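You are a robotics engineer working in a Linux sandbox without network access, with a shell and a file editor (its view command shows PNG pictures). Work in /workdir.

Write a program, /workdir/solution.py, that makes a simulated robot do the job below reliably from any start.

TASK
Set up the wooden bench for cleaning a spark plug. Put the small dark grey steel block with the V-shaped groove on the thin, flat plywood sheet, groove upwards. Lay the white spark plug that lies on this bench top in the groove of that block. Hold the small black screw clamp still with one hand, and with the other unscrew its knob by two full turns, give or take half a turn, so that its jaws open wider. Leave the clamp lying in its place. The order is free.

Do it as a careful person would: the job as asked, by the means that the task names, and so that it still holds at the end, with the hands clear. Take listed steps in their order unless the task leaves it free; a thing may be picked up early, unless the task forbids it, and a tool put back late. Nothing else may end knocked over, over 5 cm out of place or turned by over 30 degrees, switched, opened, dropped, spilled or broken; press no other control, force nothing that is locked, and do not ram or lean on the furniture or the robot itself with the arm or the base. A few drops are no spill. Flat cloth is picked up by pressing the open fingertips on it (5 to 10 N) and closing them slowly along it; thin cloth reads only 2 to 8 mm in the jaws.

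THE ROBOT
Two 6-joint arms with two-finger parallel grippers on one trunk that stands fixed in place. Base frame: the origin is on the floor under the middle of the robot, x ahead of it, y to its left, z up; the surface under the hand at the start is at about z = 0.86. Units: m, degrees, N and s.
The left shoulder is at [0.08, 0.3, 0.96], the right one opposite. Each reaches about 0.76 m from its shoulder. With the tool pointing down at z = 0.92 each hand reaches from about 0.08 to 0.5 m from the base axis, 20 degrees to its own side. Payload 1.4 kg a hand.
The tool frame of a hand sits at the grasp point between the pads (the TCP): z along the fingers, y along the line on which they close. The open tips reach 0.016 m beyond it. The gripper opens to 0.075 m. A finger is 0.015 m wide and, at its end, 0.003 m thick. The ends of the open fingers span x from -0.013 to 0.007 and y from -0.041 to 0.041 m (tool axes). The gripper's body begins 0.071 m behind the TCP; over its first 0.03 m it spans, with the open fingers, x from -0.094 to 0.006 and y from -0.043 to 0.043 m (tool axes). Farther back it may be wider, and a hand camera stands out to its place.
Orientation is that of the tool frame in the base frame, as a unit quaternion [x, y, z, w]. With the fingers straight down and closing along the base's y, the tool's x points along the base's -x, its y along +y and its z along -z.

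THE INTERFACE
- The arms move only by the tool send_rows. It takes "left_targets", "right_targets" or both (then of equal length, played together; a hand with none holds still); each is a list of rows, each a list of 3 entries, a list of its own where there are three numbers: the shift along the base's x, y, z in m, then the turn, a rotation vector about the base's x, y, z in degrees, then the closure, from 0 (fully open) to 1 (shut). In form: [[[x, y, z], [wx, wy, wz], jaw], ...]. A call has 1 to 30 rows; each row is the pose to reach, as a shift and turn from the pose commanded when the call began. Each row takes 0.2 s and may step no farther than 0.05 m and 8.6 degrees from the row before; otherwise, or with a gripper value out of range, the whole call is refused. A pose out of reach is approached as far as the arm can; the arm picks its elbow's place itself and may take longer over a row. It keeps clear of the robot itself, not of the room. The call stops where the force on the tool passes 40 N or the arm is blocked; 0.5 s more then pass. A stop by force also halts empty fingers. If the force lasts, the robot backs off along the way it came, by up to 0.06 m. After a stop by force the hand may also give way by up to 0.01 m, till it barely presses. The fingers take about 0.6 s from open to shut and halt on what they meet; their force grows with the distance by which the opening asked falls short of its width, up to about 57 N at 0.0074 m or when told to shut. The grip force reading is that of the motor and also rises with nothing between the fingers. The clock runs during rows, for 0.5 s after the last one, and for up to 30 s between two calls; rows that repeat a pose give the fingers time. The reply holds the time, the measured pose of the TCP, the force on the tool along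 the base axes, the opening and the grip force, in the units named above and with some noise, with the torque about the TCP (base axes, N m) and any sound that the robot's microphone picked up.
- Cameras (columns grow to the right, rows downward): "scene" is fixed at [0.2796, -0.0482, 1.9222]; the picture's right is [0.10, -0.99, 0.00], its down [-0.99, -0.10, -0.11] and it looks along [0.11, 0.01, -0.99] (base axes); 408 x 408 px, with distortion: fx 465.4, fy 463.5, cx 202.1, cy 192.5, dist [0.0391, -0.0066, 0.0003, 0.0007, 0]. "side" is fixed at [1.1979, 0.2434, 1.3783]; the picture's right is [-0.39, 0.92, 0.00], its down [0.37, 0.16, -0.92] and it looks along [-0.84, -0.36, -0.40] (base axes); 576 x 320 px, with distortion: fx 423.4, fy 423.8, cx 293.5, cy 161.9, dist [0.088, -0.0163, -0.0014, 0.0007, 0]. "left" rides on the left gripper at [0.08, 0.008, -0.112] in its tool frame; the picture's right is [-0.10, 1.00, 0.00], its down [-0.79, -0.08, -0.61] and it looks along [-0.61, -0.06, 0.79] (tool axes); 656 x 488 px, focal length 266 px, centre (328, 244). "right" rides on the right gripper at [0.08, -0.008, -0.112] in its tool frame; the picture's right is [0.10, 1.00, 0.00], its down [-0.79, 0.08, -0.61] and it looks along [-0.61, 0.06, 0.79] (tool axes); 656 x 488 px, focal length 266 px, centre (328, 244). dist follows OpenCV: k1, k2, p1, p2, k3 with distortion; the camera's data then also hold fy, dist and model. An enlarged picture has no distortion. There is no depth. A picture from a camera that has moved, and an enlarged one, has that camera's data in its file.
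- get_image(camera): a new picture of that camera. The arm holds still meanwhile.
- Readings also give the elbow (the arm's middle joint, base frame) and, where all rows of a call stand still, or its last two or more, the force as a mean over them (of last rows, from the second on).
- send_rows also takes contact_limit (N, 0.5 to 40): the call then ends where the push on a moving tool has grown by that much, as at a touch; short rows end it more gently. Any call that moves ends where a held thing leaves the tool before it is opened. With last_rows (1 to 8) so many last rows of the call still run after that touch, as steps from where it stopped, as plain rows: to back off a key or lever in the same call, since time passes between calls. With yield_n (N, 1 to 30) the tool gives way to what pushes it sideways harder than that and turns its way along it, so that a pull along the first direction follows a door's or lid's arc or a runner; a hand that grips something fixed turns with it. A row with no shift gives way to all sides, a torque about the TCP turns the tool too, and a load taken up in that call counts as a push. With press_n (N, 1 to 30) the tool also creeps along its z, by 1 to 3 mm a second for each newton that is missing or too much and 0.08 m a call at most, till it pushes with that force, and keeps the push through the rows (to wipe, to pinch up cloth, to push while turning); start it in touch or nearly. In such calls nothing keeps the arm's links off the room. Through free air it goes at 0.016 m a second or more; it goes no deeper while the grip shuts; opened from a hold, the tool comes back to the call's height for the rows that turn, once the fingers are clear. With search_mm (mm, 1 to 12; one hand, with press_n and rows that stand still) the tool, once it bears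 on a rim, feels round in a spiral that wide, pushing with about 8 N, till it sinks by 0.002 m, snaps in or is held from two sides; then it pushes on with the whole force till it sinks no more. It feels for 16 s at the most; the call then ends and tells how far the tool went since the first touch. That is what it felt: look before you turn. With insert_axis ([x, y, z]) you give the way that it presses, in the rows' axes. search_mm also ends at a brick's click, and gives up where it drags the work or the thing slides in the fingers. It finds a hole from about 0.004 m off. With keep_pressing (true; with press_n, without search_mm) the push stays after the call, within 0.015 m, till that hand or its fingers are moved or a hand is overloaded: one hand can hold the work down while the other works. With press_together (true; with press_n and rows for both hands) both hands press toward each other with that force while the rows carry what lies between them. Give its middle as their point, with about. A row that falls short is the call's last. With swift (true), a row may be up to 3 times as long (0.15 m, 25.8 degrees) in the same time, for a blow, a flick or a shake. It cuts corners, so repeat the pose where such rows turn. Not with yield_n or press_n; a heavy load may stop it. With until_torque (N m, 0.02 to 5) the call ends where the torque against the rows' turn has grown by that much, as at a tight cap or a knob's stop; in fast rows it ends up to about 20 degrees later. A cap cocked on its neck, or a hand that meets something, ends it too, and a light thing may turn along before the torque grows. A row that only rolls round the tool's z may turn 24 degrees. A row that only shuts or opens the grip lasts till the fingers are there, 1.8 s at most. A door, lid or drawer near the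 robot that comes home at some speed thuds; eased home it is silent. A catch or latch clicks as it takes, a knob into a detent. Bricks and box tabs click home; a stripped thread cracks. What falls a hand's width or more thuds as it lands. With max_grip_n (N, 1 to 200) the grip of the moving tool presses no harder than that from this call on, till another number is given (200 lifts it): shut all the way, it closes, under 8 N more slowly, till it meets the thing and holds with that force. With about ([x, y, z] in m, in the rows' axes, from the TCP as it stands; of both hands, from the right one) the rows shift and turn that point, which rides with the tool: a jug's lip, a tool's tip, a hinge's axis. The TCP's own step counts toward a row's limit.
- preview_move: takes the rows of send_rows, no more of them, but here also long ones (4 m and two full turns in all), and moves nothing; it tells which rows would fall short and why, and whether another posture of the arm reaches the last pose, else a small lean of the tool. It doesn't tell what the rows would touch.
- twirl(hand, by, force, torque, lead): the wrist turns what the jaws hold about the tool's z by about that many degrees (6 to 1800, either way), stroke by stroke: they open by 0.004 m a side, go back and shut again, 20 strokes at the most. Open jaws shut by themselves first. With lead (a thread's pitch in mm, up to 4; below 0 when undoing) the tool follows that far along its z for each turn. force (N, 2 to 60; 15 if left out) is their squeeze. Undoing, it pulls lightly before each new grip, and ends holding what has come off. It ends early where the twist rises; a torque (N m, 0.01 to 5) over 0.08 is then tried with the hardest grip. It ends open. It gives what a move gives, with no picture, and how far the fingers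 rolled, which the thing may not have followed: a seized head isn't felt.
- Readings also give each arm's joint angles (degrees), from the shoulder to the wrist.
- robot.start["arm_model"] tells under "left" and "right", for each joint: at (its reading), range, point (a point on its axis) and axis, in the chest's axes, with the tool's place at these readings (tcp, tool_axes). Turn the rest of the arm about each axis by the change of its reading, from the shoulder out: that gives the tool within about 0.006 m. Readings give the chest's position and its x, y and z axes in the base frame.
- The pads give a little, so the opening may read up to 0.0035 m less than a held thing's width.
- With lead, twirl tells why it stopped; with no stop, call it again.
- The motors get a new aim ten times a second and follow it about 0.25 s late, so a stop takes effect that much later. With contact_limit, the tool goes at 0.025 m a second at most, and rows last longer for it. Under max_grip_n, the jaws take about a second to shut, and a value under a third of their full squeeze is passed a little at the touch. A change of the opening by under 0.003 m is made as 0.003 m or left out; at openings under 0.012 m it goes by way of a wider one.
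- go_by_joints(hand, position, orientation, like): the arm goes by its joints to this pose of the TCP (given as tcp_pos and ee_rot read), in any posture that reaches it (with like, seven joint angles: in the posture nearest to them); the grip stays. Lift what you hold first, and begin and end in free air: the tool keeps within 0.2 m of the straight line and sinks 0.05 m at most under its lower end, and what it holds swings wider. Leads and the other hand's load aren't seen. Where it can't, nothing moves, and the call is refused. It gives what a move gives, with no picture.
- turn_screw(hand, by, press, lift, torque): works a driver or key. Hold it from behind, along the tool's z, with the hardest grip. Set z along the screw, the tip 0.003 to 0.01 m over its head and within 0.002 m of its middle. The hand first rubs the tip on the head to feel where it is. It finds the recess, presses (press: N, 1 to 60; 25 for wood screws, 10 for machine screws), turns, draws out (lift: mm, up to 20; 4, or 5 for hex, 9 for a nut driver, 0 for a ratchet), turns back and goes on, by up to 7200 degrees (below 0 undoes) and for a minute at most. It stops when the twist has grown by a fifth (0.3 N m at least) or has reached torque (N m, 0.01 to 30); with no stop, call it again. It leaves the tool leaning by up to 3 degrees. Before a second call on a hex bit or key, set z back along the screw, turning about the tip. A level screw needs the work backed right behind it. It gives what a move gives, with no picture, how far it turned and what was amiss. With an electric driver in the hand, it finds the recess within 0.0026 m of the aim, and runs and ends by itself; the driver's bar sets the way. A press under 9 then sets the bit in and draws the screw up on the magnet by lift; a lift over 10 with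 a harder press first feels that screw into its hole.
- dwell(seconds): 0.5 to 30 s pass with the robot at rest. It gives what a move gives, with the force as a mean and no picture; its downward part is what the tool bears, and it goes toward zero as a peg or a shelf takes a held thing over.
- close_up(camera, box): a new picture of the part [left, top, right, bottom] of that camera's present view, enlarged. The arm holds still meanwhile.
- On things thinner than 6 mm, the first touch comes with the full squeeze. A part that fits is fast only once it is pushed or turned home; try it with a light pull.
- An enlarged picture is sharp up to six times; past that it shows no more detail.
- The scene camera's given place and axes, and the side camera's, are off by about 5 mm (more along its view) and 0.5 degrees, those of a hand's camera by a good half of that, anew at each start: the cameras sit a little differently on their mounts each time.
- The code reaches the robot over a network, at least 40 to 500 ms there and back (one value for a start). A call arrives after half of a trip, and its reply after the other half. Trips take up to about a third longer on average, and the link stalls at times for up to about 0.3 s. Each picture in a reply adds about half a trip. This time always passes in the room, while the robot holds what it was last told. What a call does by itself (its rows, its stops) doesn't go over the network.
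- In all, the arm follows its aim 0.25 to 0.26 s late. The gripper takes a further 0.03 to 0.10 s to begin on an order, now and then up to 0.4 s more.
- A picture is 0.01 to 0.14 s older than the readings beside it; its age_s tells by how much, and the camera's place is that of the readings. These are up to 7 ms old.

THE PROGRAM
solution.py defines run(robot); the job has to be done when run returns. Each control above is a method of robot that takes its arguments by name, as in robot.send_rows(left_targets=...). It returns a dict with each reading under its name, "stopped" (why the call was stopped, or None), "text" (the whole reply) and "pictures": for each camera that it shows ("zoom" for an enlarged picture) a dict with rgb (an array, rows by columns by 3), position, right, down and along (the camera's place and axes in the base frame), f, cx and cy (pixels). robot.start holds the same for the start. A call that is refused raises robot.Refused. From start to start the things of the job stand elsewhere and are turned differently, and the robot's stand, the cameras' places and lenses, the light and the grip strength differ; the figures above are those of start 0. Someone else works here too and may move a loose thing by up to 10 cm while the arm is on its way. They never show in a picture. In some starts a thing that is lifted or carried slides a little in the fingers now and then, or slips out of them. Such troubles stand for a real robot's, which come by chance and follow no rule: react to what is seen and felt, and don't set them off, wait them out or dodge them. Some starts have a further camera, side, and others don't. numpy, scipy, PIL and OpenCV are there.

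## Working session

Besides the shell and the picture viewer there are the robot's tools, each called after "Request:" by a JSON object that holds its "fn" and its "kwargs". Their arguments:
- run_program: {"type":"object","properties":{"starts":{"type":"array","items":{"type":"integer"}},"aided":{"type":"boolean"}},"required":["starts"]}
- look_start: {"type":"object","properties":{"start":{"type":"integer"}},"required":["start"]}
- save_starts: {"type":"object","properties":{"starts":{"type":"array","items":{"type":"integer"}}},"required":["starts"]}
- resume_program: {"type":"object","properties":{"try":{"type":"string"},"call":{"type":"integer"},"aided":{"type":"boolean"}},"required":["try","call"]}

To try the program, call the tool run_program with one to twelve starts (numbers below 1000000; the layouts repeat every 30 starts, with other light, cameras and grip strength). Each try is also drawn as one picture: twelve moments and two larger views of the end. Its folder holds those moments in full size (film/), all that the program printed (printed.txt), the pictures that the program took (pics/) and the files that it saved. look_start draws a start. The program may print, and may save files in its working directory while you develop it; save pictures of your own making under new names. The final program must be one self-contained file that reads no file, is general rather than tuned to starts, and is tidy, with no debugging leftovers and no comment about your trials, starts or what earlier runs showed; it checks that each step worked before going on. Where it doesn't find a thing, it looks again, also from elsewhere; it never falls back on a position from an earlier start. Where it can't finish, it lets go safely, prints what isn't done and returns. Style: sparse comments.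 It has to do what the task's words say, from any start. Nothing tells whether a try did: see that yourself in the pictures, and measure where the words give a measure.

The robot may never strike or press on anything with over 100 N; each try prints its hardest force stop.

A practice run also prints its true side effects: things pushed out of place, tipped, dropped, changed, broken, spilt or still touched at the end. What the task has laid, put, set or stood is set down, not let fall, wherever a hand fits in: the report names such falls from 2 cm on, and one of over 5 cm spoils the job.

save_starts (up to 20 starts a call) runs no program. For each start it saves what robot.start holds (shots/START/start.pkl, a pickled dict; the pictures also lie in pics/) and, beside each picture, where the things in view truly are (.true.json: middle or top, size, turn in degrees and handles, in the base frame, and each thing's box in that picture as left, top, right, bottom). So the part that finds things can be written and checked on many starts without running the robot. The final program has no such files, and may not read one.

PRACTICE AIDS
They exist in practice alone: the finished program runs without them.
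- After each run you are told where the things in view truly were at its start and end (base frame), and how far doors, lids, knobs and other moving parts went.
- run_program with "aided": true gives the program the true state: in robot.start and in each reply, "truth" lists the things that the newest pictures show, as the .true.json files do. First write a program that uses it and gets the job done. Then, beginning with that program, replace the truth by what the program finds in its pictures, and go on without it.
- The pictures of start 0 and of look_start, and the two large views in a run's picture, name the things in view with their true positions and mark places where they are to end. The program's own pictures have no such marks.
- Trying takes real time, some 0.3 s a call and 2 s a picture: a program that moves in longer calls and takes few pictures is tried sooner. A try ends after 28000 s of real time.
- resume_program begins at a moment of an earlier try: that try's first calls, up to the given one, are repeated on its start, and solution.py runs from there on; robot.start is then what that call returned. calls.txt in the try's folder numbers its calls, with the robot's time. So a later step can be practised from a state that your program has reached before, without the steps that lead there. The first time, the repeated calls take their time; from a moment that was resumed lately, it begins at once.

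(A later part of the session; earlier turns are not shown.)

Request:
{"fn": "run_program", "kwargs": {"starts": [60,72,74,75,76,77,78,79,80,81,82,83]}}

```text
start 60: the program ran to its end; ended at 557 s after 231 calls; force stops 0; side effects: none; picture: runs/024_start60/film.png
truly, at the start (base frame, m): vee block middle [0.495, -0.011, 0.873], turned 97.0 degrees; plywood backing board middle [0.484, -0.235, 0.863], turned -144.0 degrees; spark plug middle [0.424, 0.152, 0.869], turned -128.0 degrees; small screw clamp middle [0.549, 0.045, 0.944], turned 180.0 degrees; small screw clamp knob middle [0.478, 0.072, 0.944], turned to 0.0 degrees (shut -2880.0, open 3360.0); drivers drawer middle [0.535, -0.46, 0.728], slid to 0.0 (shut 0.0, open 0.35); small screw clamp screw middle [0.535, 0.072, 0.944], slid to -0.0 (shut -0.024, open 0.028); left batten screw middle [0.665, 0.24, 0.904], slid to 0.0 (shut 0.0, open 0.02); salt block middle [0.55, 0.059, 0.897], turned -90.0 degrees; steel parts dish middle [0.665, 0.42, 0.876], turned -90.0 degrees; middle batten screw middle [0.665, 0.17, 0.904], slid to 0.0 (shut 0.0, open 0.02); pack H release button middle [0.682, -0.187, 0.881], slid to -0.0 (shut 0.0, open 0.003); spliced cable piece middle [0.7, -0.38, 0.864], turned -87.0 degrees; bits drawer middle [0.535, 0.05, 0.728], slid to 0.0 (shut 0.0, open 0.35); trimmer spares drawer middle [0.535, 0.56, 0.728], slid to 0.0 (shut 0.0, open 0.35); right batten screw middle [0.665, 0.1, 0.884], slid to 0.02 (shut 0.0, open 0.02)
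truly, at the end (base frame, m): vee block middle [0.447, -0.284, 0.879], turned 86.0 degrees; plywood backing board middle [0.484, -0.235, 0.863], turned -144.0 degrees; spark plug middle [0.454, -0.284, 0.894], turned 176.0 degrees; small screw clamp middle [0.549, 0.041, 0.944], turned 174.0 degrees; small screw clamp knob middle [0.475, 0.076, 0.944], turned to -730.3 degrees (shut -2880.0, open 3360.0); drivers drawer middle [0.535, -0.46, 0.728], slid to 0.0 (shut 0.0, open 0.35); trimmer spares drawer middle [0.535, 0.56, 0.728], slid to 0.0 (shut 0.0, open 0.35)
truly, parts that move: small screw clamp knob turns from -2880 (shut) to 3360 (open) degrees: 0 at the start, -730.3 to 0 on the way, -730.3 at the end; drivers drawer slides from 0 (shut) to 350 (open) mm: 0 at the start, 0 to 0 on the way, 0 at the end; small screw clamp screw slides from -24 (shut) to 28 (open) mm: -0 at the start, -6.1 to -0 on the way, -6.1 at the end; left batten screw slides from 0 (shut) to 20 (open) mm: 0 at the start, 0 to 0 on the way, 0 at the end; middle batten screw slides from 0 (shut) to 20 (open) mm: 0 at the start, 0 to 0 on the way, 0 at the end; pack H release button slides from 0 (shut) to 3 (open) mm: -0 at the start, -0 to -0 on the way, -0 at the end; bits drawer slides from 0 (shut) to 350 (open) mm: 0 at the start, 0 to 0 on the way, 0 at the end; trimmer spares drawer slides from 0 (shut) to 350 (open) mm: 0 at the start, 0 to 0 on the way, 0 at the end
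Trouble: the block is not where it was.
The bench is set up.

start 72: the program ran to its end; ended at 569 s after 248 calls; force stops 0; side effects: none; picture: runs/024_start72/film.png
truly, at the start (base frame, m): vee block middle [0.511, -0.009, 0.873], turned -41.0 degrees; plywood backing board middle [0.623, -0.271, 0.863], turned 90.0 degrees; spark plug middle [0.543, 0.101, 0.869], turned -139.0 degrees; small screw clamp middle [0.649, -0.005, 0.944], turned 180.0 degrees; small screw clamp knob middle [0.578, 0.022, 0.944], turned to 0.0 degrees (shut -2880.0, open 3360.0); drivers drawer middle [0.635, -0.51, 0.728], slid to 0.0 (shut 0.0, open 0.35); trimmer spares drawer middle [0.635, 0.51, 0.728], slid to 0.0 (shut 0.0, open 0.35); small screw clamp screw middle [0.635, 0.022, 0.944], slid to -0.0 (shut -0.024, open 0.028); left batten screw middle [0.765, 0.19, 0.904], slid to 0.0 (shut 0.0, open 0.02); salt block middle [0.65, 0.009, 0.897], turned -90.0 degrees; pack H release button middle [0.782, -0.237, 0.881], slid to -0.0 (shut 0.0, open 0.003); middle batten screw middle [0.765, 0.12, 0.904], slid to 0.0 (shut 0.0, open 0.02); bits drawer middle [0.635, 0.0, 0.728], slid to 0.0 (shut 0.0, open 0.35); spliced cable piece middle [0.8, -0.43, 0.864], turned -87.0 degrees; sponge middle [0.765, 0.53, 0.878]; drill battery pack middle [0.83, -0.245, 0.885], turned -10.0 degrees
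truly, at the end (base frame, m): vee block middle [0.604, -0.248, 0.879], turned -80.0 degrees; plywood backing board middle [0.623, -0.271, 0.863], turned 90.0 degrees; spark plug middle [0.61, -0.247, 0.894], turned -170.0 degrees; small screw clamp middle [0.652, -0.004, 0.944], turned 177.0 degrees; small screw clamp knob middle [0.576, 0.026, 0.944], turned to -732.0 degrees (shut -2880.0, open 3360.0)
truly, parts that move: small screw clamp knob turns from -2880 (shut) to 3360 (open) degrees: 0 at the start, -732 to 0 on the way, -732 at the end; drivers drawer slides from 0 (shut) to 350 (open) mm: 0 at the start, 0 to 0 on the way, 0 at the end; trimmer spares drawer slides from 0 (shut) to 350 (open) mm: 0 at the start, 0 to 0 on the way, 0 at the end; small screw clamp screw slides from -24 (shut) to 28 (open) mm: -0 at the start, -6.1 to -0 on the way, -6.1 at the end; left batten screw slides from 0 (shut) to 20 (open) mm: 0 at the start, 0 to 0 on the way, 0 at the end; pack H release button slides from 0 (shut) to 3 (open) mm: -0 at the start, -0 to -0 on the way, -0 at the end; middle batten screw slides from 0 (shut) to 20 (open) mm: 0 at the start, 0 to 0 on the way, 0 at the end; bits drawer slides from 0 (shut) to 350 (open) mm: 0 at the start, 0 to 0 on the way, 0 at the end
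Trouble: the right arm was stopped: stopped in row 7 (right hand): the held thing left the tool; the commanded pose is now the measured one.
The bench is set up.

start 74: the program ran to its end; ended at 533 s after 229 calls; force stops 0; side effects: none; picture: runs/024_start74/film.png
truly, at the start (base frame, m): vee block middle [0.43, -0.023, 0.873], turned 159.0 degrees; plywood backing board middle [0.569, -0.25, 0.863], turned 77.0 degrees; spark plug middle [0.471, 0.095, 0.869], turned -5.0 degrees; small screw clamp middle [0.599, 0.095, 0.944], turned 180.0 degrees; small screw clamp knob middle [0.528, 0.122, 0.944], turned to 0.0 degrees (shut -2880.0, open 3360.0); small screw clamp screw middle [0.585, 0.122, 0.944], slid to -0.0 (shut -0.024, open 0.028); drivers drawer middle [0.585, -0.41, 0.728], slid to 0.0 (shut 0.0, open 0.35); salt block middle [0.6, 0.109, 0.897], turned -90.0 degrees; bits drawer middle [0.585, 0.1, 0.728], slid to 0.0 (shut 0.0, open 0.35); left batten screw middle [0.715, 0.29, 0.904], slid to 0.0 (shut 0.0, open 0.02); middle batten screw middle [0.715, 0.22, 0.904], slid to 0.0 (shut 0.0, open 0.02); right batten screw middle [0.715, 0.15, 0.884], slid to 0.02 (shut 0.0, open 0.02); spliced cable piece middle [0.75, -0.33, 0.864], turned -87.0 degrees; steel parts dish middle [0.715, 0.47, 0.876], turned -90.0 degrees; pack H release button middle [0.732, -0.137, 0.881], slid to -0.0 (shut 0.0, open 0.003); spliced cable piece middle [0.79, -0.33, 0.864], turned -87.0 degrees
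truly, at the end (base frame, m): vee block middle [0.576, -0.307, 0.879], turned 87.0 degrees; plywood backing board middle [0.569, -0.25, 0.863], turned 77.0 degrees; spark plug middle [0.577, -0.308, 0.894], turned -3.0 degrees; small screw clamp middle [0.601, 0.095, 0.944], turned 177.0 degrees; small screw clamp knob middle [0.526, 0.126, 0.944], turned to -693.5 degrees (shut -2880.0, open 3360.0)
truly, parts that move: small screw clamp knob turns from -2880 (shut) to 3360 (open) degrees: 0 at the start, -693.5 to 0 on the way, -693.5 at the end; small screw clamp screw slides from -24 (shut) to 28 (open) mm: -0 at the start, -5.8 to -0 on the way, -5.8 at the end; drivers drawer slides from 0 (shut) to 350 (open) mm: 0 at the start, 0 to 0 on the way, 0 at the end; bits drawer slides from 0 (shut) to 350 (open) mm: 0 at the start, 0 to 0 on the way, 0 at the end; left batten screw slides from 0 (shut) to 20 (open) mm: 0 at the start, 0 to 0 on the way, 0 at the end; middle batten screw slides from 0 (shut) to 20 (open) mm: 0 at the start, 0 to 0 on the way, 0 at the end; right batten screw slides from 0 (shut) to 20 (open) mm: 20 at the start, 20 to 20 on the way, 20 at the end; pack H release button slides from 0 (shut) to 3 (open) mm: -0 at the start, -0 to -0 on the way, -0 at the end
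Trouble: the block is not where it was.
The bench is set up.

start 75: the program ran to its end; ended at 454 s after 209 calls; force stops 0; side effects: none; picture: runs/024_start75/film.png
truly, at the start (base frame, m): vee block middle [0.471, 0.0, 0.873], turned -101.0 degrees; plywood backing board middle [0.571, -0.307, 0.863], turned -91.0 degrees; spark plug middle [0.482, 0.077, 0.869], turned 68.0 degrees; small screw clamp middle [0.599, -0.005, 0.944], turned 180.0 degrees; small screw clamp knob middle [0.528, 0.022, 0.944], turned to 0.0 degrees (shut -2880.0, open 3360.0); drivers drawer middle [0.585, -0.51, 0.728], slid to 0.0 (shut 0.0, open 0.35); trimmer spares drawer middle [0.585, 0.51, 0.728], slid to 0.0 (shut 0.0, open 0.35); steel parts dish middle [0.715, 0.37, 0.876], turned -90.0 degrees; left batten screw middle [0.715, 0.19, 0.904], slid to 0.0 (shut 0.0, open 0.02); small screw clamp screw middle [0.585, 0.022, 0.944], slid to -0.0 (shut -0.024, open 0.028); pack H release button middle [0.732, -0.237, 0.881], slid to -0.0 (shut 0.0, open 0.003); salt block middle [0.6, 0.009, 0.897], turned -90.0 degrees; middle batten screw middle [0.715, 0.12, 0.904], slid to 0.0 (shut 0.0, open 0.02); heat gun trigger middle [0.75, -0.24, 0.992], slid to -0.0 (shut 0.0, open 0.007); spliced cable piece middle [0.75, -0.43, 0.864], turned -87.0 degrees; drill battery pack middle [0.78, -0.245, 0.885], turned -10.0 degrees
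truly, at the end (base frame, m): vee block middle [0.551, -0.365, 0.879], turned -101.0 degrees; plywood backing board middle [0.571, -0.307, 0.863], turned -91.0 degrees; spark plug middle [0.551, -0.366, 0.895], turned -14.0 degrees; small screw clamp middle [0.601, -0.004, 0.944], turned 178.0 degrees; small screw clamp knob middle [0.525, 0.025, 0.944], turned to -696.9 degrees (shut -2880.0, open 3360.0)
truly, parts that move: small screw clamp knob turns from -2880 (shut) to 3360 (open) degrees: 0 at the start, -696.9 to 0 on the way, -696.9 at the end; drivers drawer slides from 0 (shut) to 350 (open) mm: 0 at the start, 0 to 0 on the way, 0 at the end; trimmer spares drawer slides from 0 (shut) to 350 (open) mm: 0 at the start, 0 to 0 on the way, 0 at the end; left batten screw slides from 0 (shut) to 20 (open) mm: 0 at the start, 0 to 0 on the way, 0 at the end; small screw clamp screw slides from -24 (shut) to 28 (open) mm: -0 at the start, -5.8 to -0 on the way, -5.8 at the end; pack H release button slides from 0 (shut) to 3 (open) mm: -0 at the start, -0 to -0 on the way, -0 at the end; middle batten screw slides from 0 (shut) to 20 (open) mm: 0 at the start, 0 to 0 on the way, 0 at the end; heat gun trigger slides from 0 (shut) to 7 (open) mm: -0 at the start, -0 to -0 on the way, -0 at the end
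The bench is set up.

start 76: the program ran to its end; ended at 650 s after 279 calls; force stops 0; side effects: none; picture: runs/024_start76/film.png
truly, at the start (base frame, m): vee block middle [0.517, 0.097, 0.873], turned 72.0 degrees; plywood backing board middle [0.585, -0.227, 0.863], turned -148.0 degrees; spark plug middle [0.482, 0.312, 0.869], turned 149.0 degrees; small screw clamp middle [0.649, 0.095, 0.944], turned 180.0 degrees; small screw clamp knob middle [0.578, 0.122, 0.944], turned to 0.0 degrees (shut -2880.0, open 3360.0); small screw clamp screw middle [0.635, 0.122, 0.944], slid to -0.0 (shut -0.024, open 0.028); drivers drawer middle [0.635, -0.41, 0.728], slid to 0.0 (shut 0.0, open 0.35); salt block middle [0.65, 0.109, 0.897], turned -90.0 degrees; bits drawer middle [0.635, 0.1, 0.728], slid to 0.0 (shut 0.0, open 0.35); left batten screw middle [0.765, 0.29, 0.904], slid to 0.0 (shut 0.0, open 0.02); middle batten screw middle [0.765, 0.22, 0.904], slid to 0.0 (shut 0.0, open 0.02); right batten screw middle [0.765, 0.15, 0.884], slid to 0.02 (shut 0.0, open 0.02); spliced cable piece middle [0.8, -0.33, 0.864], turned -87.0 degrees; steel parts dish middle [0.765, 0.47, 0.876], turned -90.0 degrees; pack H release button middle [0.782, -0.137, 0.881], slid to -0.0 (shut 0.0, open 0.003); trimmer spares drawer middle [0.635, 0.61, 0.728], slid to 0.0 (shut 0.0, open 0.35)
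truly, at the end (base frame, m): vee block middle [0.526, -0.236, 0.879], turned -37.0 degrees; plywood backing board middle [0.585, -0.227, 0.863], turned -148.0 degrees; spark plug middle [0.529, -0.231, 0.895], turned -127.0 degrees; small screw clamp middle [0.652, 0.085, 0.944], turned 176.0 degrees; small screw clamp knob middle [0.577, 0.117, 0.944], turned to -717.4 degrees (shut -2880.0, open 3360.0)
truly, parts that move: small screw clamp knob turns from -2880 (shut) to 3360 (open) degrees: 0 at the start, -717.4 to 0 on the way, -717.4 at the end; small screw clamp screw slides from -24 (shut) to 28 (open) mm: -0 at the start, -6 to -0 on the way, -6 at the end; drivers drawer slides from 0 (shut) to 350 (open) mm: 0 at the start, 0 to 0 on the way, 0 at the end; bits drawer slides from 0 (shut) to 350 (open) mm: 0 at the start, 0 to 0 on the way, 0 at the end; left batten screw slides from 0 (shut) to 20 (open) mm: 0 at the start, 0 to 0 on the way, 0 at the end; middle batten screw slides from 0 (shut) to 20 (open) mm: 0 at the start, 0 to 0 on the way, 0 at the end; right batten screw slides from 0 (shut) to 20 (open) mm: 20 at the start, 20 to 20 on the way, 20 at the end; pack H release button slides from 0 (shut) to 3 (open) mm: -0 at the start, -0 to -0 on the way, -0 at the end
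Trouble: the clamp is not where it was.
The bench is set up.

start 77: the program ran to its end; ended at 523 s after 236 calls; force stops 0; side effects: none; picture: runs/024_start77/film.png
truly, at the start (base frame, m): vee block middle [0.419, 0.078, 0.873], turned -38.0 degrees; plywood backing board middle [0.56, -0.208, 0.863], turned 87.0 degrees; spark plug middle [0.52, 0.135, 0.869], turned 169.0 degrees; small screw clamp middle [0.599, 0.045, 0.944], turned 180.0 degrees; small screw clamp knob middle [0.528, 0.072, 0.944], turned to 0.0 degrees (shut -2880.0, open 3360.0); drivers drawer middle [0.585, -0.46, 0.728], slid to 0.0 (shut 0.0, open 0.35); small screw clamp screw middle [0.585, 0.072, 0.944], slid to -0.0 (shut -0.024, open 0.028); salt block middle [0.6, 0.059, 0.897], turned -90.0 degrees; left batten screw middle [0.715, 0.24, 0.904], slid to 0.0 (shut 0.0, open 0.02); steel parts dish middle [0.715, 0.42, 0.876], turned -90.0 degrees; middle batten screw middle [0.715, 0.17, 0.904], slid to 0.0 (shut 0.0, open 0.02); bits drawer middle [0.585, 0.05, 0.728], slid to 0.0 (shut 0.0, open 0.35); pack H release button middle [0.732, -0.187, 0.881], slid to -0.0 (shut 0.0, open 0.003); trimmer spares drawer middle [0.585, 0.56, 0.728], slid to 0.0 (shut 0.0, open 0.35); spliced cable piece middle [0.75, -0.38, 0.864], turned -87.0 degrees; right batten screw middle [0.715, 0.1, 0.884], slid to 0.02 (shut 0.0, open 0.02)
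truly, at the end (base frame, m): vee block middle [0.508, -0.103, 0.879], turned -103.0 degrees; plywood backing board middle [0.56, -0.208, 0.863], turned 87.0 degrees; spark plug middle [0.517, -0.106, 0.894], turned 167.0 degrees; small screw clamp middle [0.601, 0.046, 0.944], turned 177.0 degrees; small screw clamp knob middle [0.525, 0.076, 0.944], turned to -734.7 degrees (shut -2880.0, open 3360.0)
truly, parts that move: small screw clamp knob turns from -2880 (shut) to 3360 (open) degrees: 0 at the start, -734.7 to 0 on the way, -734.7 at the end; drivers drawer slides from 0 (shut) to 350 (open) mm: 0 at the start, 0 to 0 on the way, 0 at the end; small screw clamp screw slides from -24 (shut) to 28 (open) mm: -0 at the start, -6.1 to -0 on the way, -6.1 at the end; left batten screw slides from 0 (shut) to 20 (open) mm: 0 at the start, 0 to 0 on the way, 0 at the end; middle batten screw slides from 0 (shut) to 20 (open) mm: 0 at the start, 0 to 0 on the way, 0 at the end; bits drawer slides from 0 (shut) to 350 (open) mm: 0 at the start, 0 to 0 on the way, 0 at the end; pack H release button slides from 0 (shut) to 3 (open) mm: -0 at the start, -0 to -0 on the way, -0 at the end; trimmer spares drawer slides from 0 (shut) to 350 (open) mm: 0 at the start, 0 to 0 on the way, 0 at the end
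Trouble: the block is not where it was.
The bench is set up.

start 78: the program ran to its end; ended at 579 s after 247 calls; force stops 1, the hardest at 40 N; side effects: none; picture: runs/024_start78/film.png
truly, at the start (base frame, m): vee block middle [0.435, 0.074, 0.873], turned -108.0 degrees; plywood backing board middle [0.525, -0.252, 0.863], turned 106.0 degrees; spark plug middle [0.47, 0.202, 0.869], turned 162.0 degrees; small screw clamp middle [0.599, 0.045, 0.944], turned 180.0 degrees; small screw clamp knob middle [0.528, 0.072, 0.944], turned to 0.0 degrees (shut -2880.0, open 3360.0); drivers drawer middle [0.585, -0.46, 0.728], slid to 0.0 (shut 0.0, open 0.35); small screw clamp screw middle [0.585, 0.072, 0.944], slid to -0.0 (shut -0.024, open 0.028); salt block middle [0.6, 0.059, 0.897], turned -90.0 degrees; left batten screw middle [0.715, 0.24, 0.904], slid to 0.0 (shut 0.0, open 0.02); steel parts dish middle [0.715, 0.42, 0.876], turned -90.0 degrees; middle batten screw middle [0.715, 0.17, 0.904], slid to 0.0 (shut 0.0, open 0.02); bits drawer middle [0.585, 0.05, 0.728], slid to 0.0 (shut 0.0, open 0.35); trimmer spares drawer middle [0.585, 0.56, 0.728], slid to 0.0 (shut 0.0, open 0.35); spliced cable piece middle [0.75, -0.38, 0.864], turned -87.0 degrees; right batten screw middle [0.715, 0.1, 0.884], slid to 0.02 (shut 0.0, open 0.02); drill battery pack middle [0.78, -0.195, 0.885], turned -10.0 degrees
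truly, at the end (base frame, m): vee block middle [0.441, -0.172, 0.879], turned -144.0 degrees; plywood backing board middle [0.525, -0.252, 0.863], turned 106.0 degrees; spark plug middle [0.445, -0.175, 0.894], turned 126.0 degrees; small screw clamp middle [0.6, 0.043, 0.944], turned 177.0 degrees; small screw clamp knob middle [0.525, 0.073, 0.944], turned to -713.2 degrees (shut -2880.0, open 3360.0)
truly, parts that move: small screw clamp knob turns from -2880 (shut) to 3360 (open) degrees: 0 at the start, -713.2 to 0.1 on the way, -713.2 at the end; drivers drawer slides from 0 (shut) to 350 (open) mm: 0 at the start, 0 to 0 on the way, 0 at the end; small screw clamp screw slides from -24 (shut) to 28 (open) mm: -0 at the start, -5.9 to -0 on the way, -5.9 at the end; left batten screw slides from 0 (shut) to 20 (open) mm: 0 at the start, 0 to 0 on the way, 0 at the end; middle batten screw slides from 0 (shut) to 20 (open) mm: 0 at the start, 0 to 0 on the way, 0 at the end; bits drawer slides from 0 (shut) to 350 (open) mm: 0 at the start, 0 to 0 on the way, 0 at the end; trimmer spares drawer slides from 0 (shut) to 350 (open) mm: 0 at the start, 0 to 0 on the way, 0 at the end; right batten screw slides from 0 (shut) to 20 (open) mm: 20 at the start, 20 to 20 on the way, 20 at the end
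Trouble: the left arm was stopped: stopped in row 15 (right hand): the force on the tool passed its limit at 40 N (the readings are from after the stop); the commanded pose is now the measured one.
The bench is set up.

start 79: the program ran to its end; ended at 651 s after 257 calls; force stops 0; side effects: none; picture: runs/024_start79/film.png
truly, at the start (base frame, m): vee block middle [0.425, 0.054, 0.873], turned -115.0 degrees; plywood backing board middle [0.563, -0.18, 0.863], turned 5.0 degrees; spark plug middle [0.521, 0.278, 0.869], turned 106.0 degrees; small screw clamp middle [0.599, 0.045, 0.944], turned 180.0 degrees; small screw clamp knob middle [0.528, 0.072, 0.944], turned to 0.0 degrees (shut -2880.0, open 3360.0); drivers drawer middle [0.585, -0.46, 0.728], slid to 0.0 (shut 0.0, open 0.35); small screw clamp screw middle [0.585, 0.072, 0.944], slid to -0.0 (shut -0.024, open 0.028); salt block middle [0.6, 0.059, 0.897], turned -90.0 degrees; left batten screw middle [0.715, 0.24, 0.904], slid to 0.0 (shut 0.0, open 0.02); steel parts dish middle [0.715, 0.42, 0.876], turned -90.0 degrees; middle batten screw middle [0.715, 0.17, 0.904], slid to 0.0 (shut 0.0, open 0.02); bits drawer middle [0.585, 0.05, 0.728], slid to 0.0 (shut 0.0, open 0.35); pack H release button middle [0.732, -0.187, 0.881], slid to -0.0 (shut 0.0, open 0.003); trimmer spares drawer middle [0.585, 0.56, 0.728], slid to 0.0 (shut 0.0, open 0.35); spliced cable piece middle [0.75, -0.38, 0.864], turned -87.0 degrees; right batten screw middle [0.715, 0.1, 0.884], slid to 0.02 (shut 0.0, open 0.02)
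truly, at the end (base frame, m): vee block middle [0.501, -0.128, 0.879], turned -145.0 degrees; plywood backing board middle [0.563, -0.18, 0.863], turned 5.0 degrees; spark plug middle [0.506, -0.133, 0.894], turned 124.0 degrees; small screw clamp middle [0.6, 0.045, 0.944], turned 179.0 degrees; small screw clamp knob middle [0.523, 0.073, 0.944], turned to -701.4 degrees (shut -2880.0, open 3360.0)
truly, parts that move: small screw clamp knob turns from -2880 (shut) to 3360 (open) degrees: 0 at the start, -701.5 to 0.2 on the way, -701.4 at the end; drivers drawer slides from 0 (shut) to 350 (open) mm: 0 at the start, 0 to 0 on the way, 0 at the end; small screw clamp screw slides from -24 (shut) to 28 (open) mm: -0 at the start, -5.8 to -0 on the way, -5.8 at the end; left batten screw slides from 0 (shut) to 20 (open) mm: 0 at the start, 0 to 0 on the way, 0 at the end; middle batten screw slides from 0 (shut) to 20 (open) mm: 0 at the start, 0 to 0 on the way, 0 at the end; bits drawer slides from 0 (shut) to 350 (open) mm: 0 at the start, 0 to 0 on the way, 0 at the end; pack H release button slides from 0 (shut) to 3 (open) mm: -0 at the start, -0 to -0 on the way, -0 at the end; trimmer spares drawer slides from 0 (shut) to 350 (open) mm: 0 at the start, 0 to 0 on the way, 0 at the end
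Trouble: the right arm was stopped: stopped in row 8 (right hand): the held thing left the tool; the commanded pose is now the measured one.
Trouble: the block is not where it was.
The bench is set up.

start 80: the program ran to its end; ended at 500 s after 231 calls; force stops 0; side effects: none; picture: runs/024_start80/film.png
truly, at the start (base frame, m): vee block middle [0.428, -0.024, 0.873], turned 116.0 degrees; plywood backing board middle [0.52, -0.305, 0.863], turned 51.0 degrees; spark plug middle [0.484, 0.123, 0.869], turned 8.0 degrees; small screw clamp middle [0.599, -0.005, 0.944], turned 180.0 degrees; small screw clamp knob middle [0.528, 0.022, 0.944], turned to 0.0 degrees (shut -2880.0, open 3360.0); drivers drawer middle [0.585, -0.51, 0.728], slid to 0.0 (shut 0.0, open 0.35); trimmer spares drawer middle [0.585, 0.51, 0.728], slid to 0.0 (shut 0.0, open 0.35); steel parts dish middle [0.715, 0.37, 0.876], turned -90.0 degrees; left batten screw middle [0.715, 0.19, 0.904], slid to 0.0 (shut 0.0, open 0.02); pack H release button middle [0.732, -0.237, 0.881], slid to -0.0 (shut 0.0, open 0.003); small screw clamp screw middle [0.585, 0.022, 0.944], slid to -0.0 (shut -0.024, open 0.028); salt block middle [0.6, 0.009, 0.897], turned -90.0 degrees; middle batten screw middle [0.715, 0.12, 0.904], slid to 0.0 (shut 0.0, open 0.02); spliced cable piece middle [0.75, -0.43, 0.864], turned -87.0 degrees; drill battery pack middle [0.78, -0.245, 0.885], turned -10.0 degrees; bits drawer middle [0.585, 0.0, 0.728], slid to 0.0 (shut 0.0, open 0.35)
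truly, at the end (base frame, m): vee block middle [0.499, -0.361, 0.879], turned 81.0 degrees; plywood backing board middle [0.52, -0.305, 0.863], turned 51.0 degrees; spark plug middle [0.503, -0.362, 0.895], turned -5.0 degrees; small screw clamp middle [0.601, -0.005, 0.944], turned 177.0 degrees; small screw clamp knob middle [0.526, 0.026, 0.944], turned to -704.1 degrees (shut -2880.0, open 3360.0)
truly, parts that move: small screw clamp knob turns from -2880 (shut) to 3360 (open) degrees: 0 at the start, -704.1 to 0.1 on the way, -704.1 at the end; drivers drawer slides from 0 (shut) to 350 (open) mm: 0 at the start, 0 to 0 on the way, 0 at the end; trimmer spares drawer slides from 0 (shut) to 350 (open) mm: 0 at the start, 0 to 0 on the way, 0 at the end; left batten screw slides from 0 (shut) to 20 (open) mm: 0 at the start, 0 to 0 on the way, 0 at the end; pack H release button slides from 0 (shut) to 3 (open) mm: -0 at the start, -0 to -0 on the way, -0 at the end; small screw clamp screw slides from -24 (shut) to 28 (open) mm: -0 at the start, -5.9 to -0 on the way, -5.9 at the end; middle batten screw slides from 0 (shut) to 20 (open) mm: 0 at the start, 0 to 0 on the way, 0 at the end; bits drawer slides from 0 (shut) to 350 (open) mm: 0 at the start, 0 to 0 on the way, 0 at the end
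The bench is set up.

start 81: the program ran to its end; ended at 520 s after 234 calls; force stops 0; side effects: none; picture: runs/024_start81/film.png
truly, at the start (base frame, m): vee block middle [0.512, 0.018, 0.873], turned 40.0 degrees; plywood backing board middle [0.505, -0.176, 0.863], turned 83.0 degrees; spark plug middle [0.462, 0.105, 0.869], turned -73.0 degrees; small screw clamp middle [0.599, 0.095, 0.944], turned 180.0 degrees; small screw clamp knob middle [0.528, 0.122, 0.944], turned to 0.0 degrees (shut -2880.0, open 3360.0); small screw clamp screw middle [0.585, 0.122, 0.944], slid to -0.0 (shut -0.024, open 0.028); drivers drawer middle [0.585, -0.41, 0.728], slid to 0.0 (shut 0.0, open 0.35); salt block middle [0.6, 0.109, 0.897], turned -90.0 degrees; left batten screw middle [0.715, 0.29, 0.904], slid to 0.0 (shut 0.0, open 0.02); bits drawer middle [0.585, 0.1, 0.728], slid to 0.0 (shut 0.0, open 0.35); middle batten screw middle [0.715, 0.22, 0.904], slid to 0.0 (shut 0.0, open 0.02); right batten screw middle [0.715, 0.15, 0.884], slid to 0.02 (shut 0.0, open 0.02); spliced cable piece middle [0.75, -0.33, 0.864], turned -87.0 degrees; steel parts dish middle [0.715, 0.47, 0.876], turned -90.0 degrees; pack H release button middle [0.732, -0.137, 0.881], slid to -0.0 (shut 0.0, open 0.003); spliced cable piece middle [0.79, -0.33, 0.864], turned -87.0 degrees
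truly, at the end (base frame, m): vee block middle [0.454, -0.11, 0.879], turned 34.0 degrees; plywood backing board middle [0.505, -0.176, 0.863], turned 83.0 degrees; spark plug middle [0.457, -0.112, 0.895], turned -62.0 degrees; small screw clamp middle [0.599, 0.094, 0.944], turned 177.0 degrees; small screw clamp knob middle [0.523, 0.125, 0.944], turned to -715.2 degrees (shut -2880.0, open 3360.0)
truly, parts that move: small screw clamp knob turns from -2880 (shut) to 3360 (open) degrees: 0 at the start, -715.3 to 0 on the way, -715.2 at the end; small screw clamp screw slides from -24 (shut) to 28 (open) mm: -0 at the start, -6 to -0 on the way, -6 at the end; drivers drawer slides from 0 (shut) to 350 (open) mm: 0 at the start, 0 to 0 on the way, 0 at the end; left batten screw slides from 0 (shut) to 20 (open) mm: 0 at the start, 0 to 0 on the way, 0 at the end; bits drawer slides from 0 (shut) to 350 (open) mm: 0 at the start, 0 to 0 on the way, 0 at the end; middle batten screw slides from 0 (shut) to 20 (open) mm: 0 at the start, 0 to 0 on the way, 0 at the end; right batten screw slides from 0 (shut) to 20 (open) mm: 20 at the start, 20 to 20 on the way, 20 at the end; pack H release button slides from 0 (shut) to 3 (open) mm: -0 at the start, -0 to -0 on the way, -0 at the end
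Trouble: the plug is not where it was.
The bench is set up.

start 82: the program ran to its end; ended at 635 s after 281 calls; force stops 1, the hardest at 40 N; side effects: none; picture: runs/024_start82/film.png
truly, at the start (base frame, m): vee block middle [0.467, 0.095, 0.873], turned -154.0 degrees; plywood backing board middle [0.546, -0.199, 0.863], turned -5.0 degrees; spark plug middle [0.458, 0.275, 0.869], turned 16.0 degrees; small screw clamp middle [0.599, 0.045, 0.944], turned 180.0 degrees; small screw clamp knob middle [0.528, 0.072, 0.944], turned to 0.0 degrees (shut -2880.0, open 3360.0); drivers drawer middle [0.585, -0.46, 0.728], slid to 0.0 (shut 0.0, open 0.35); small screw clamp screw middle [0.585, 0.072, 0.944], slid to -0.0 (shut -0.024, open 0.028); salt block middle [0.6, 0.059, 0.897], turned -90.0 degrees; left batten screw middle [0.715, 0.24, 0.904], slid to 0.0 (shut 0.0, open 0.02); steel parts dish middle [0.715, 0.42, 0.876], turned -90.0 degrees; middle batten screw middle [0.715, 0.17, 0.904], slid to 0.0 (shut 0.0, open 0.02); bits drawer middle [0.585, 0.05, 0.728], slid to 0.0 (shut 0.0, open 0.35); trimmer spares drawer middle [0.585, 0.56, 0.728], slid to 0.0 (shut 0.0, open 0.35); spliced cable piece middle [0.75, -0.38, 0.864], turned -87.0 degrees; right batten screw middle [0.715, 0.1, 0.884], slid to 0.02 (shut 0.0, open 0.02); heat gun trigger middle [0.75, -0.19, 0.992], slid to -0.0 (shut 0.0, open 0.007)
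truly, at the end (base frame, m): vee block middle [0.459, -0.14, 0.879], turned -135.0 degrees; plywood backing board middle [0.546, -0.199, 0.863], turned -5.0 degrees; spark plug middle [0.461, -0.14, 0.895], turned -49.0 degrees; small screw clamp middle [0.599, 0.042, 0.944], turned 180.0 degrees; small screw clamp knob middle [0.523, 0.069, 0.944], turned to -677.7 degrees (shut -2880.0, open 3360.0)
truly, parts that move: small screw clamp knob turns from -2880 (shut) to 3360 (open) degrees: 0 at the start, -677.7 to 0 on the way, -677.7 at the end; drivers drawer slides from 0 (shut) to 350 (open) mm: 0 at the start, 0 to 0 on the way, 0 at the end; small screw clamp screw slides from -24 (shut) to 28 (open) mm: -0 at the start, -5.6 to -0 on the way, -5.6 at the end; left batten screw slides from 0 (shut) to 20 (open) mm: 0 at the start, 0 to 0 on the way, 0 at the end; middle batten screw slides from 0 (shut) to 20 (open) mm: 0 at the start, 0 to 0 on the way, 0 at the end; bits drawer slides from 0 (shut) to 350 (open) mm: 0 at the start, 0 to 0 on the way, 0 at the end; trimmer spares drawer slides from 0 (shut) to 350 (open) mm: 0 at the start, 0 to 0 on the way, 0 at the end; right batten screw slides from 0 (shut) to 20 (open) mm: 20 at the start, 20 to 20 on the way, 20 at the end
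Trouble: the left arm was stopped: stopped in row 2 (left hand): the force on the tool passed its limit at 40 N (the readings are from after the stop); the commanded pose is now the measured one.
Trouble: the block is not where it was.
Trouble: the left arm was stopped: stopped in row 7 (left hand): the held thing left the tool; the commanded pose is now the measured one.
The bench is set up.

start 83: the program ran to its end; ended at 761 s after 332 calls; force stops 0; side effects: none; picture: runs/024_start83/film.png
truly, at the start (base frame, m): vee block middle [0.543, -0.086, 0.873], turned 123.0 degrees; plywood backing board middle [0.537, -0.301, 0.863], turned -53.0 degrees; spark plug middle [0.44, 0.084, 0.869], turned -119.0 degrees; small screw clamp middle [0.599, 0.045, 0.944], turned 180.0 degrees; small screw clamp knob middle [0.528, 0.072, 0.944], turned to 0.0 degrees (shut -2880.0, open 3360.0); drivers drawer middle [0.585, -0.46, 0.728], slid to 0.0 (shut 0.0, open 0.35); small screw clamp screw middle [0.585, 0.072, 0.944], slid to -0.0 (shut -0.024, open 0.028); salt block middle [0.6, 0.059, 0.897], turned -90.0 degrees; steel parts dish middle [0.715, 0.42, 0.876], turned -90.0 degrees; middle batten screw middle [0.715, 0.17, 0.904], slid to 0.0 (shut 0.0, open 0.02); pack H release button middle [0.732, -0.187, 0.881], slid to -0.0 (shut 0.0, open 0.003); bits drawer middle [0.585, 0.05, 0.728], slid to 0.0 (shut 0.0, open 0.35); trimmer spares drawer middle [0.585, 0.56, 0.728], slid to 0.0 (shut 0.0, open 0.35); spliced cable piece middle [0.75, -0.38, 0.864], turned -87.0 degrees; right batten screw middle [0.715, 0.1, 0.884], slid to 0.02 (shut 0.0, open 0.02); heat gun trigger middle [0.75, -0.19, 0.992], slid to -0.0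 (shut 0.0, open 0.007)
truly, at the end (base frame, m): vee block middle [0.541, -0.273, 0.879], turned 97.0 degrees; plywood backing board middle [0.537, -0.301, 0.863], turned -53.0 degrees; spark plug middle [0.548, -0.272, 0.895], turned -172.0 degrees; small screw clamp middle [0.602, 0.045, 0.944], turned 178.0 degrees; small screw clamp knob middle [0.527, 0.075, 0.944], turned to -709.3 degrees (shut -2880.0, open 3360.0)
truly, parts that move: small screw clamp knob turns from -2880 (shut) to 3360 (open) degrees: 0 at the start, -709.3 to 0 on the way, -709.3 at the end; drivers drawer slides from 0 (shut) to 350 (open) mm: 0 at the start, 0 to 0 on the way, 0 at the end; small screw clamp screw slides from -24 (shut) to 28 (open) mm: -0 at the start, -5.9 to -0 on the way, -5.9 at the end; middle batten screw slides from 0 (shut) to 20 (open) mm: 0 at the start, 0 to 0 on the way, 0 at the end; pack H release button slides from 0 (shut) to 3 (open) mm: -0 at the start, -0 to -0 on the way, -0 at the end; bits drawer slides from 0 (shut) to 350 (open) mm: 0 at the start, 0 to 0 on the way, 0 at the end; trimmer spares drawer slides from 0 (shut) to 350 (open) mm: 0 at the start, 0 to 0 on the way, 0 at the end; right batten screw slides from 0 (shut) to 20 (open) mm: 20 at the start, 20 to 20 on the way, 20 at the end
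Trouble: the plug is not in the jaws.
Trouble: the right arm was stopped: stopped in row 7 (right hand): the held thing left the tool; the commanded pose is now the measured one.
Trouble: the right arm was stopped: stopped in row 15 (right hand): the held thing left the tool; the commanded pose is now the measured one.
Trouble: the right arm was stopped: stopped in row 6 (right hand): the held thing left the tool; the commanded pose is now the measured one.
The bench is set up.
```

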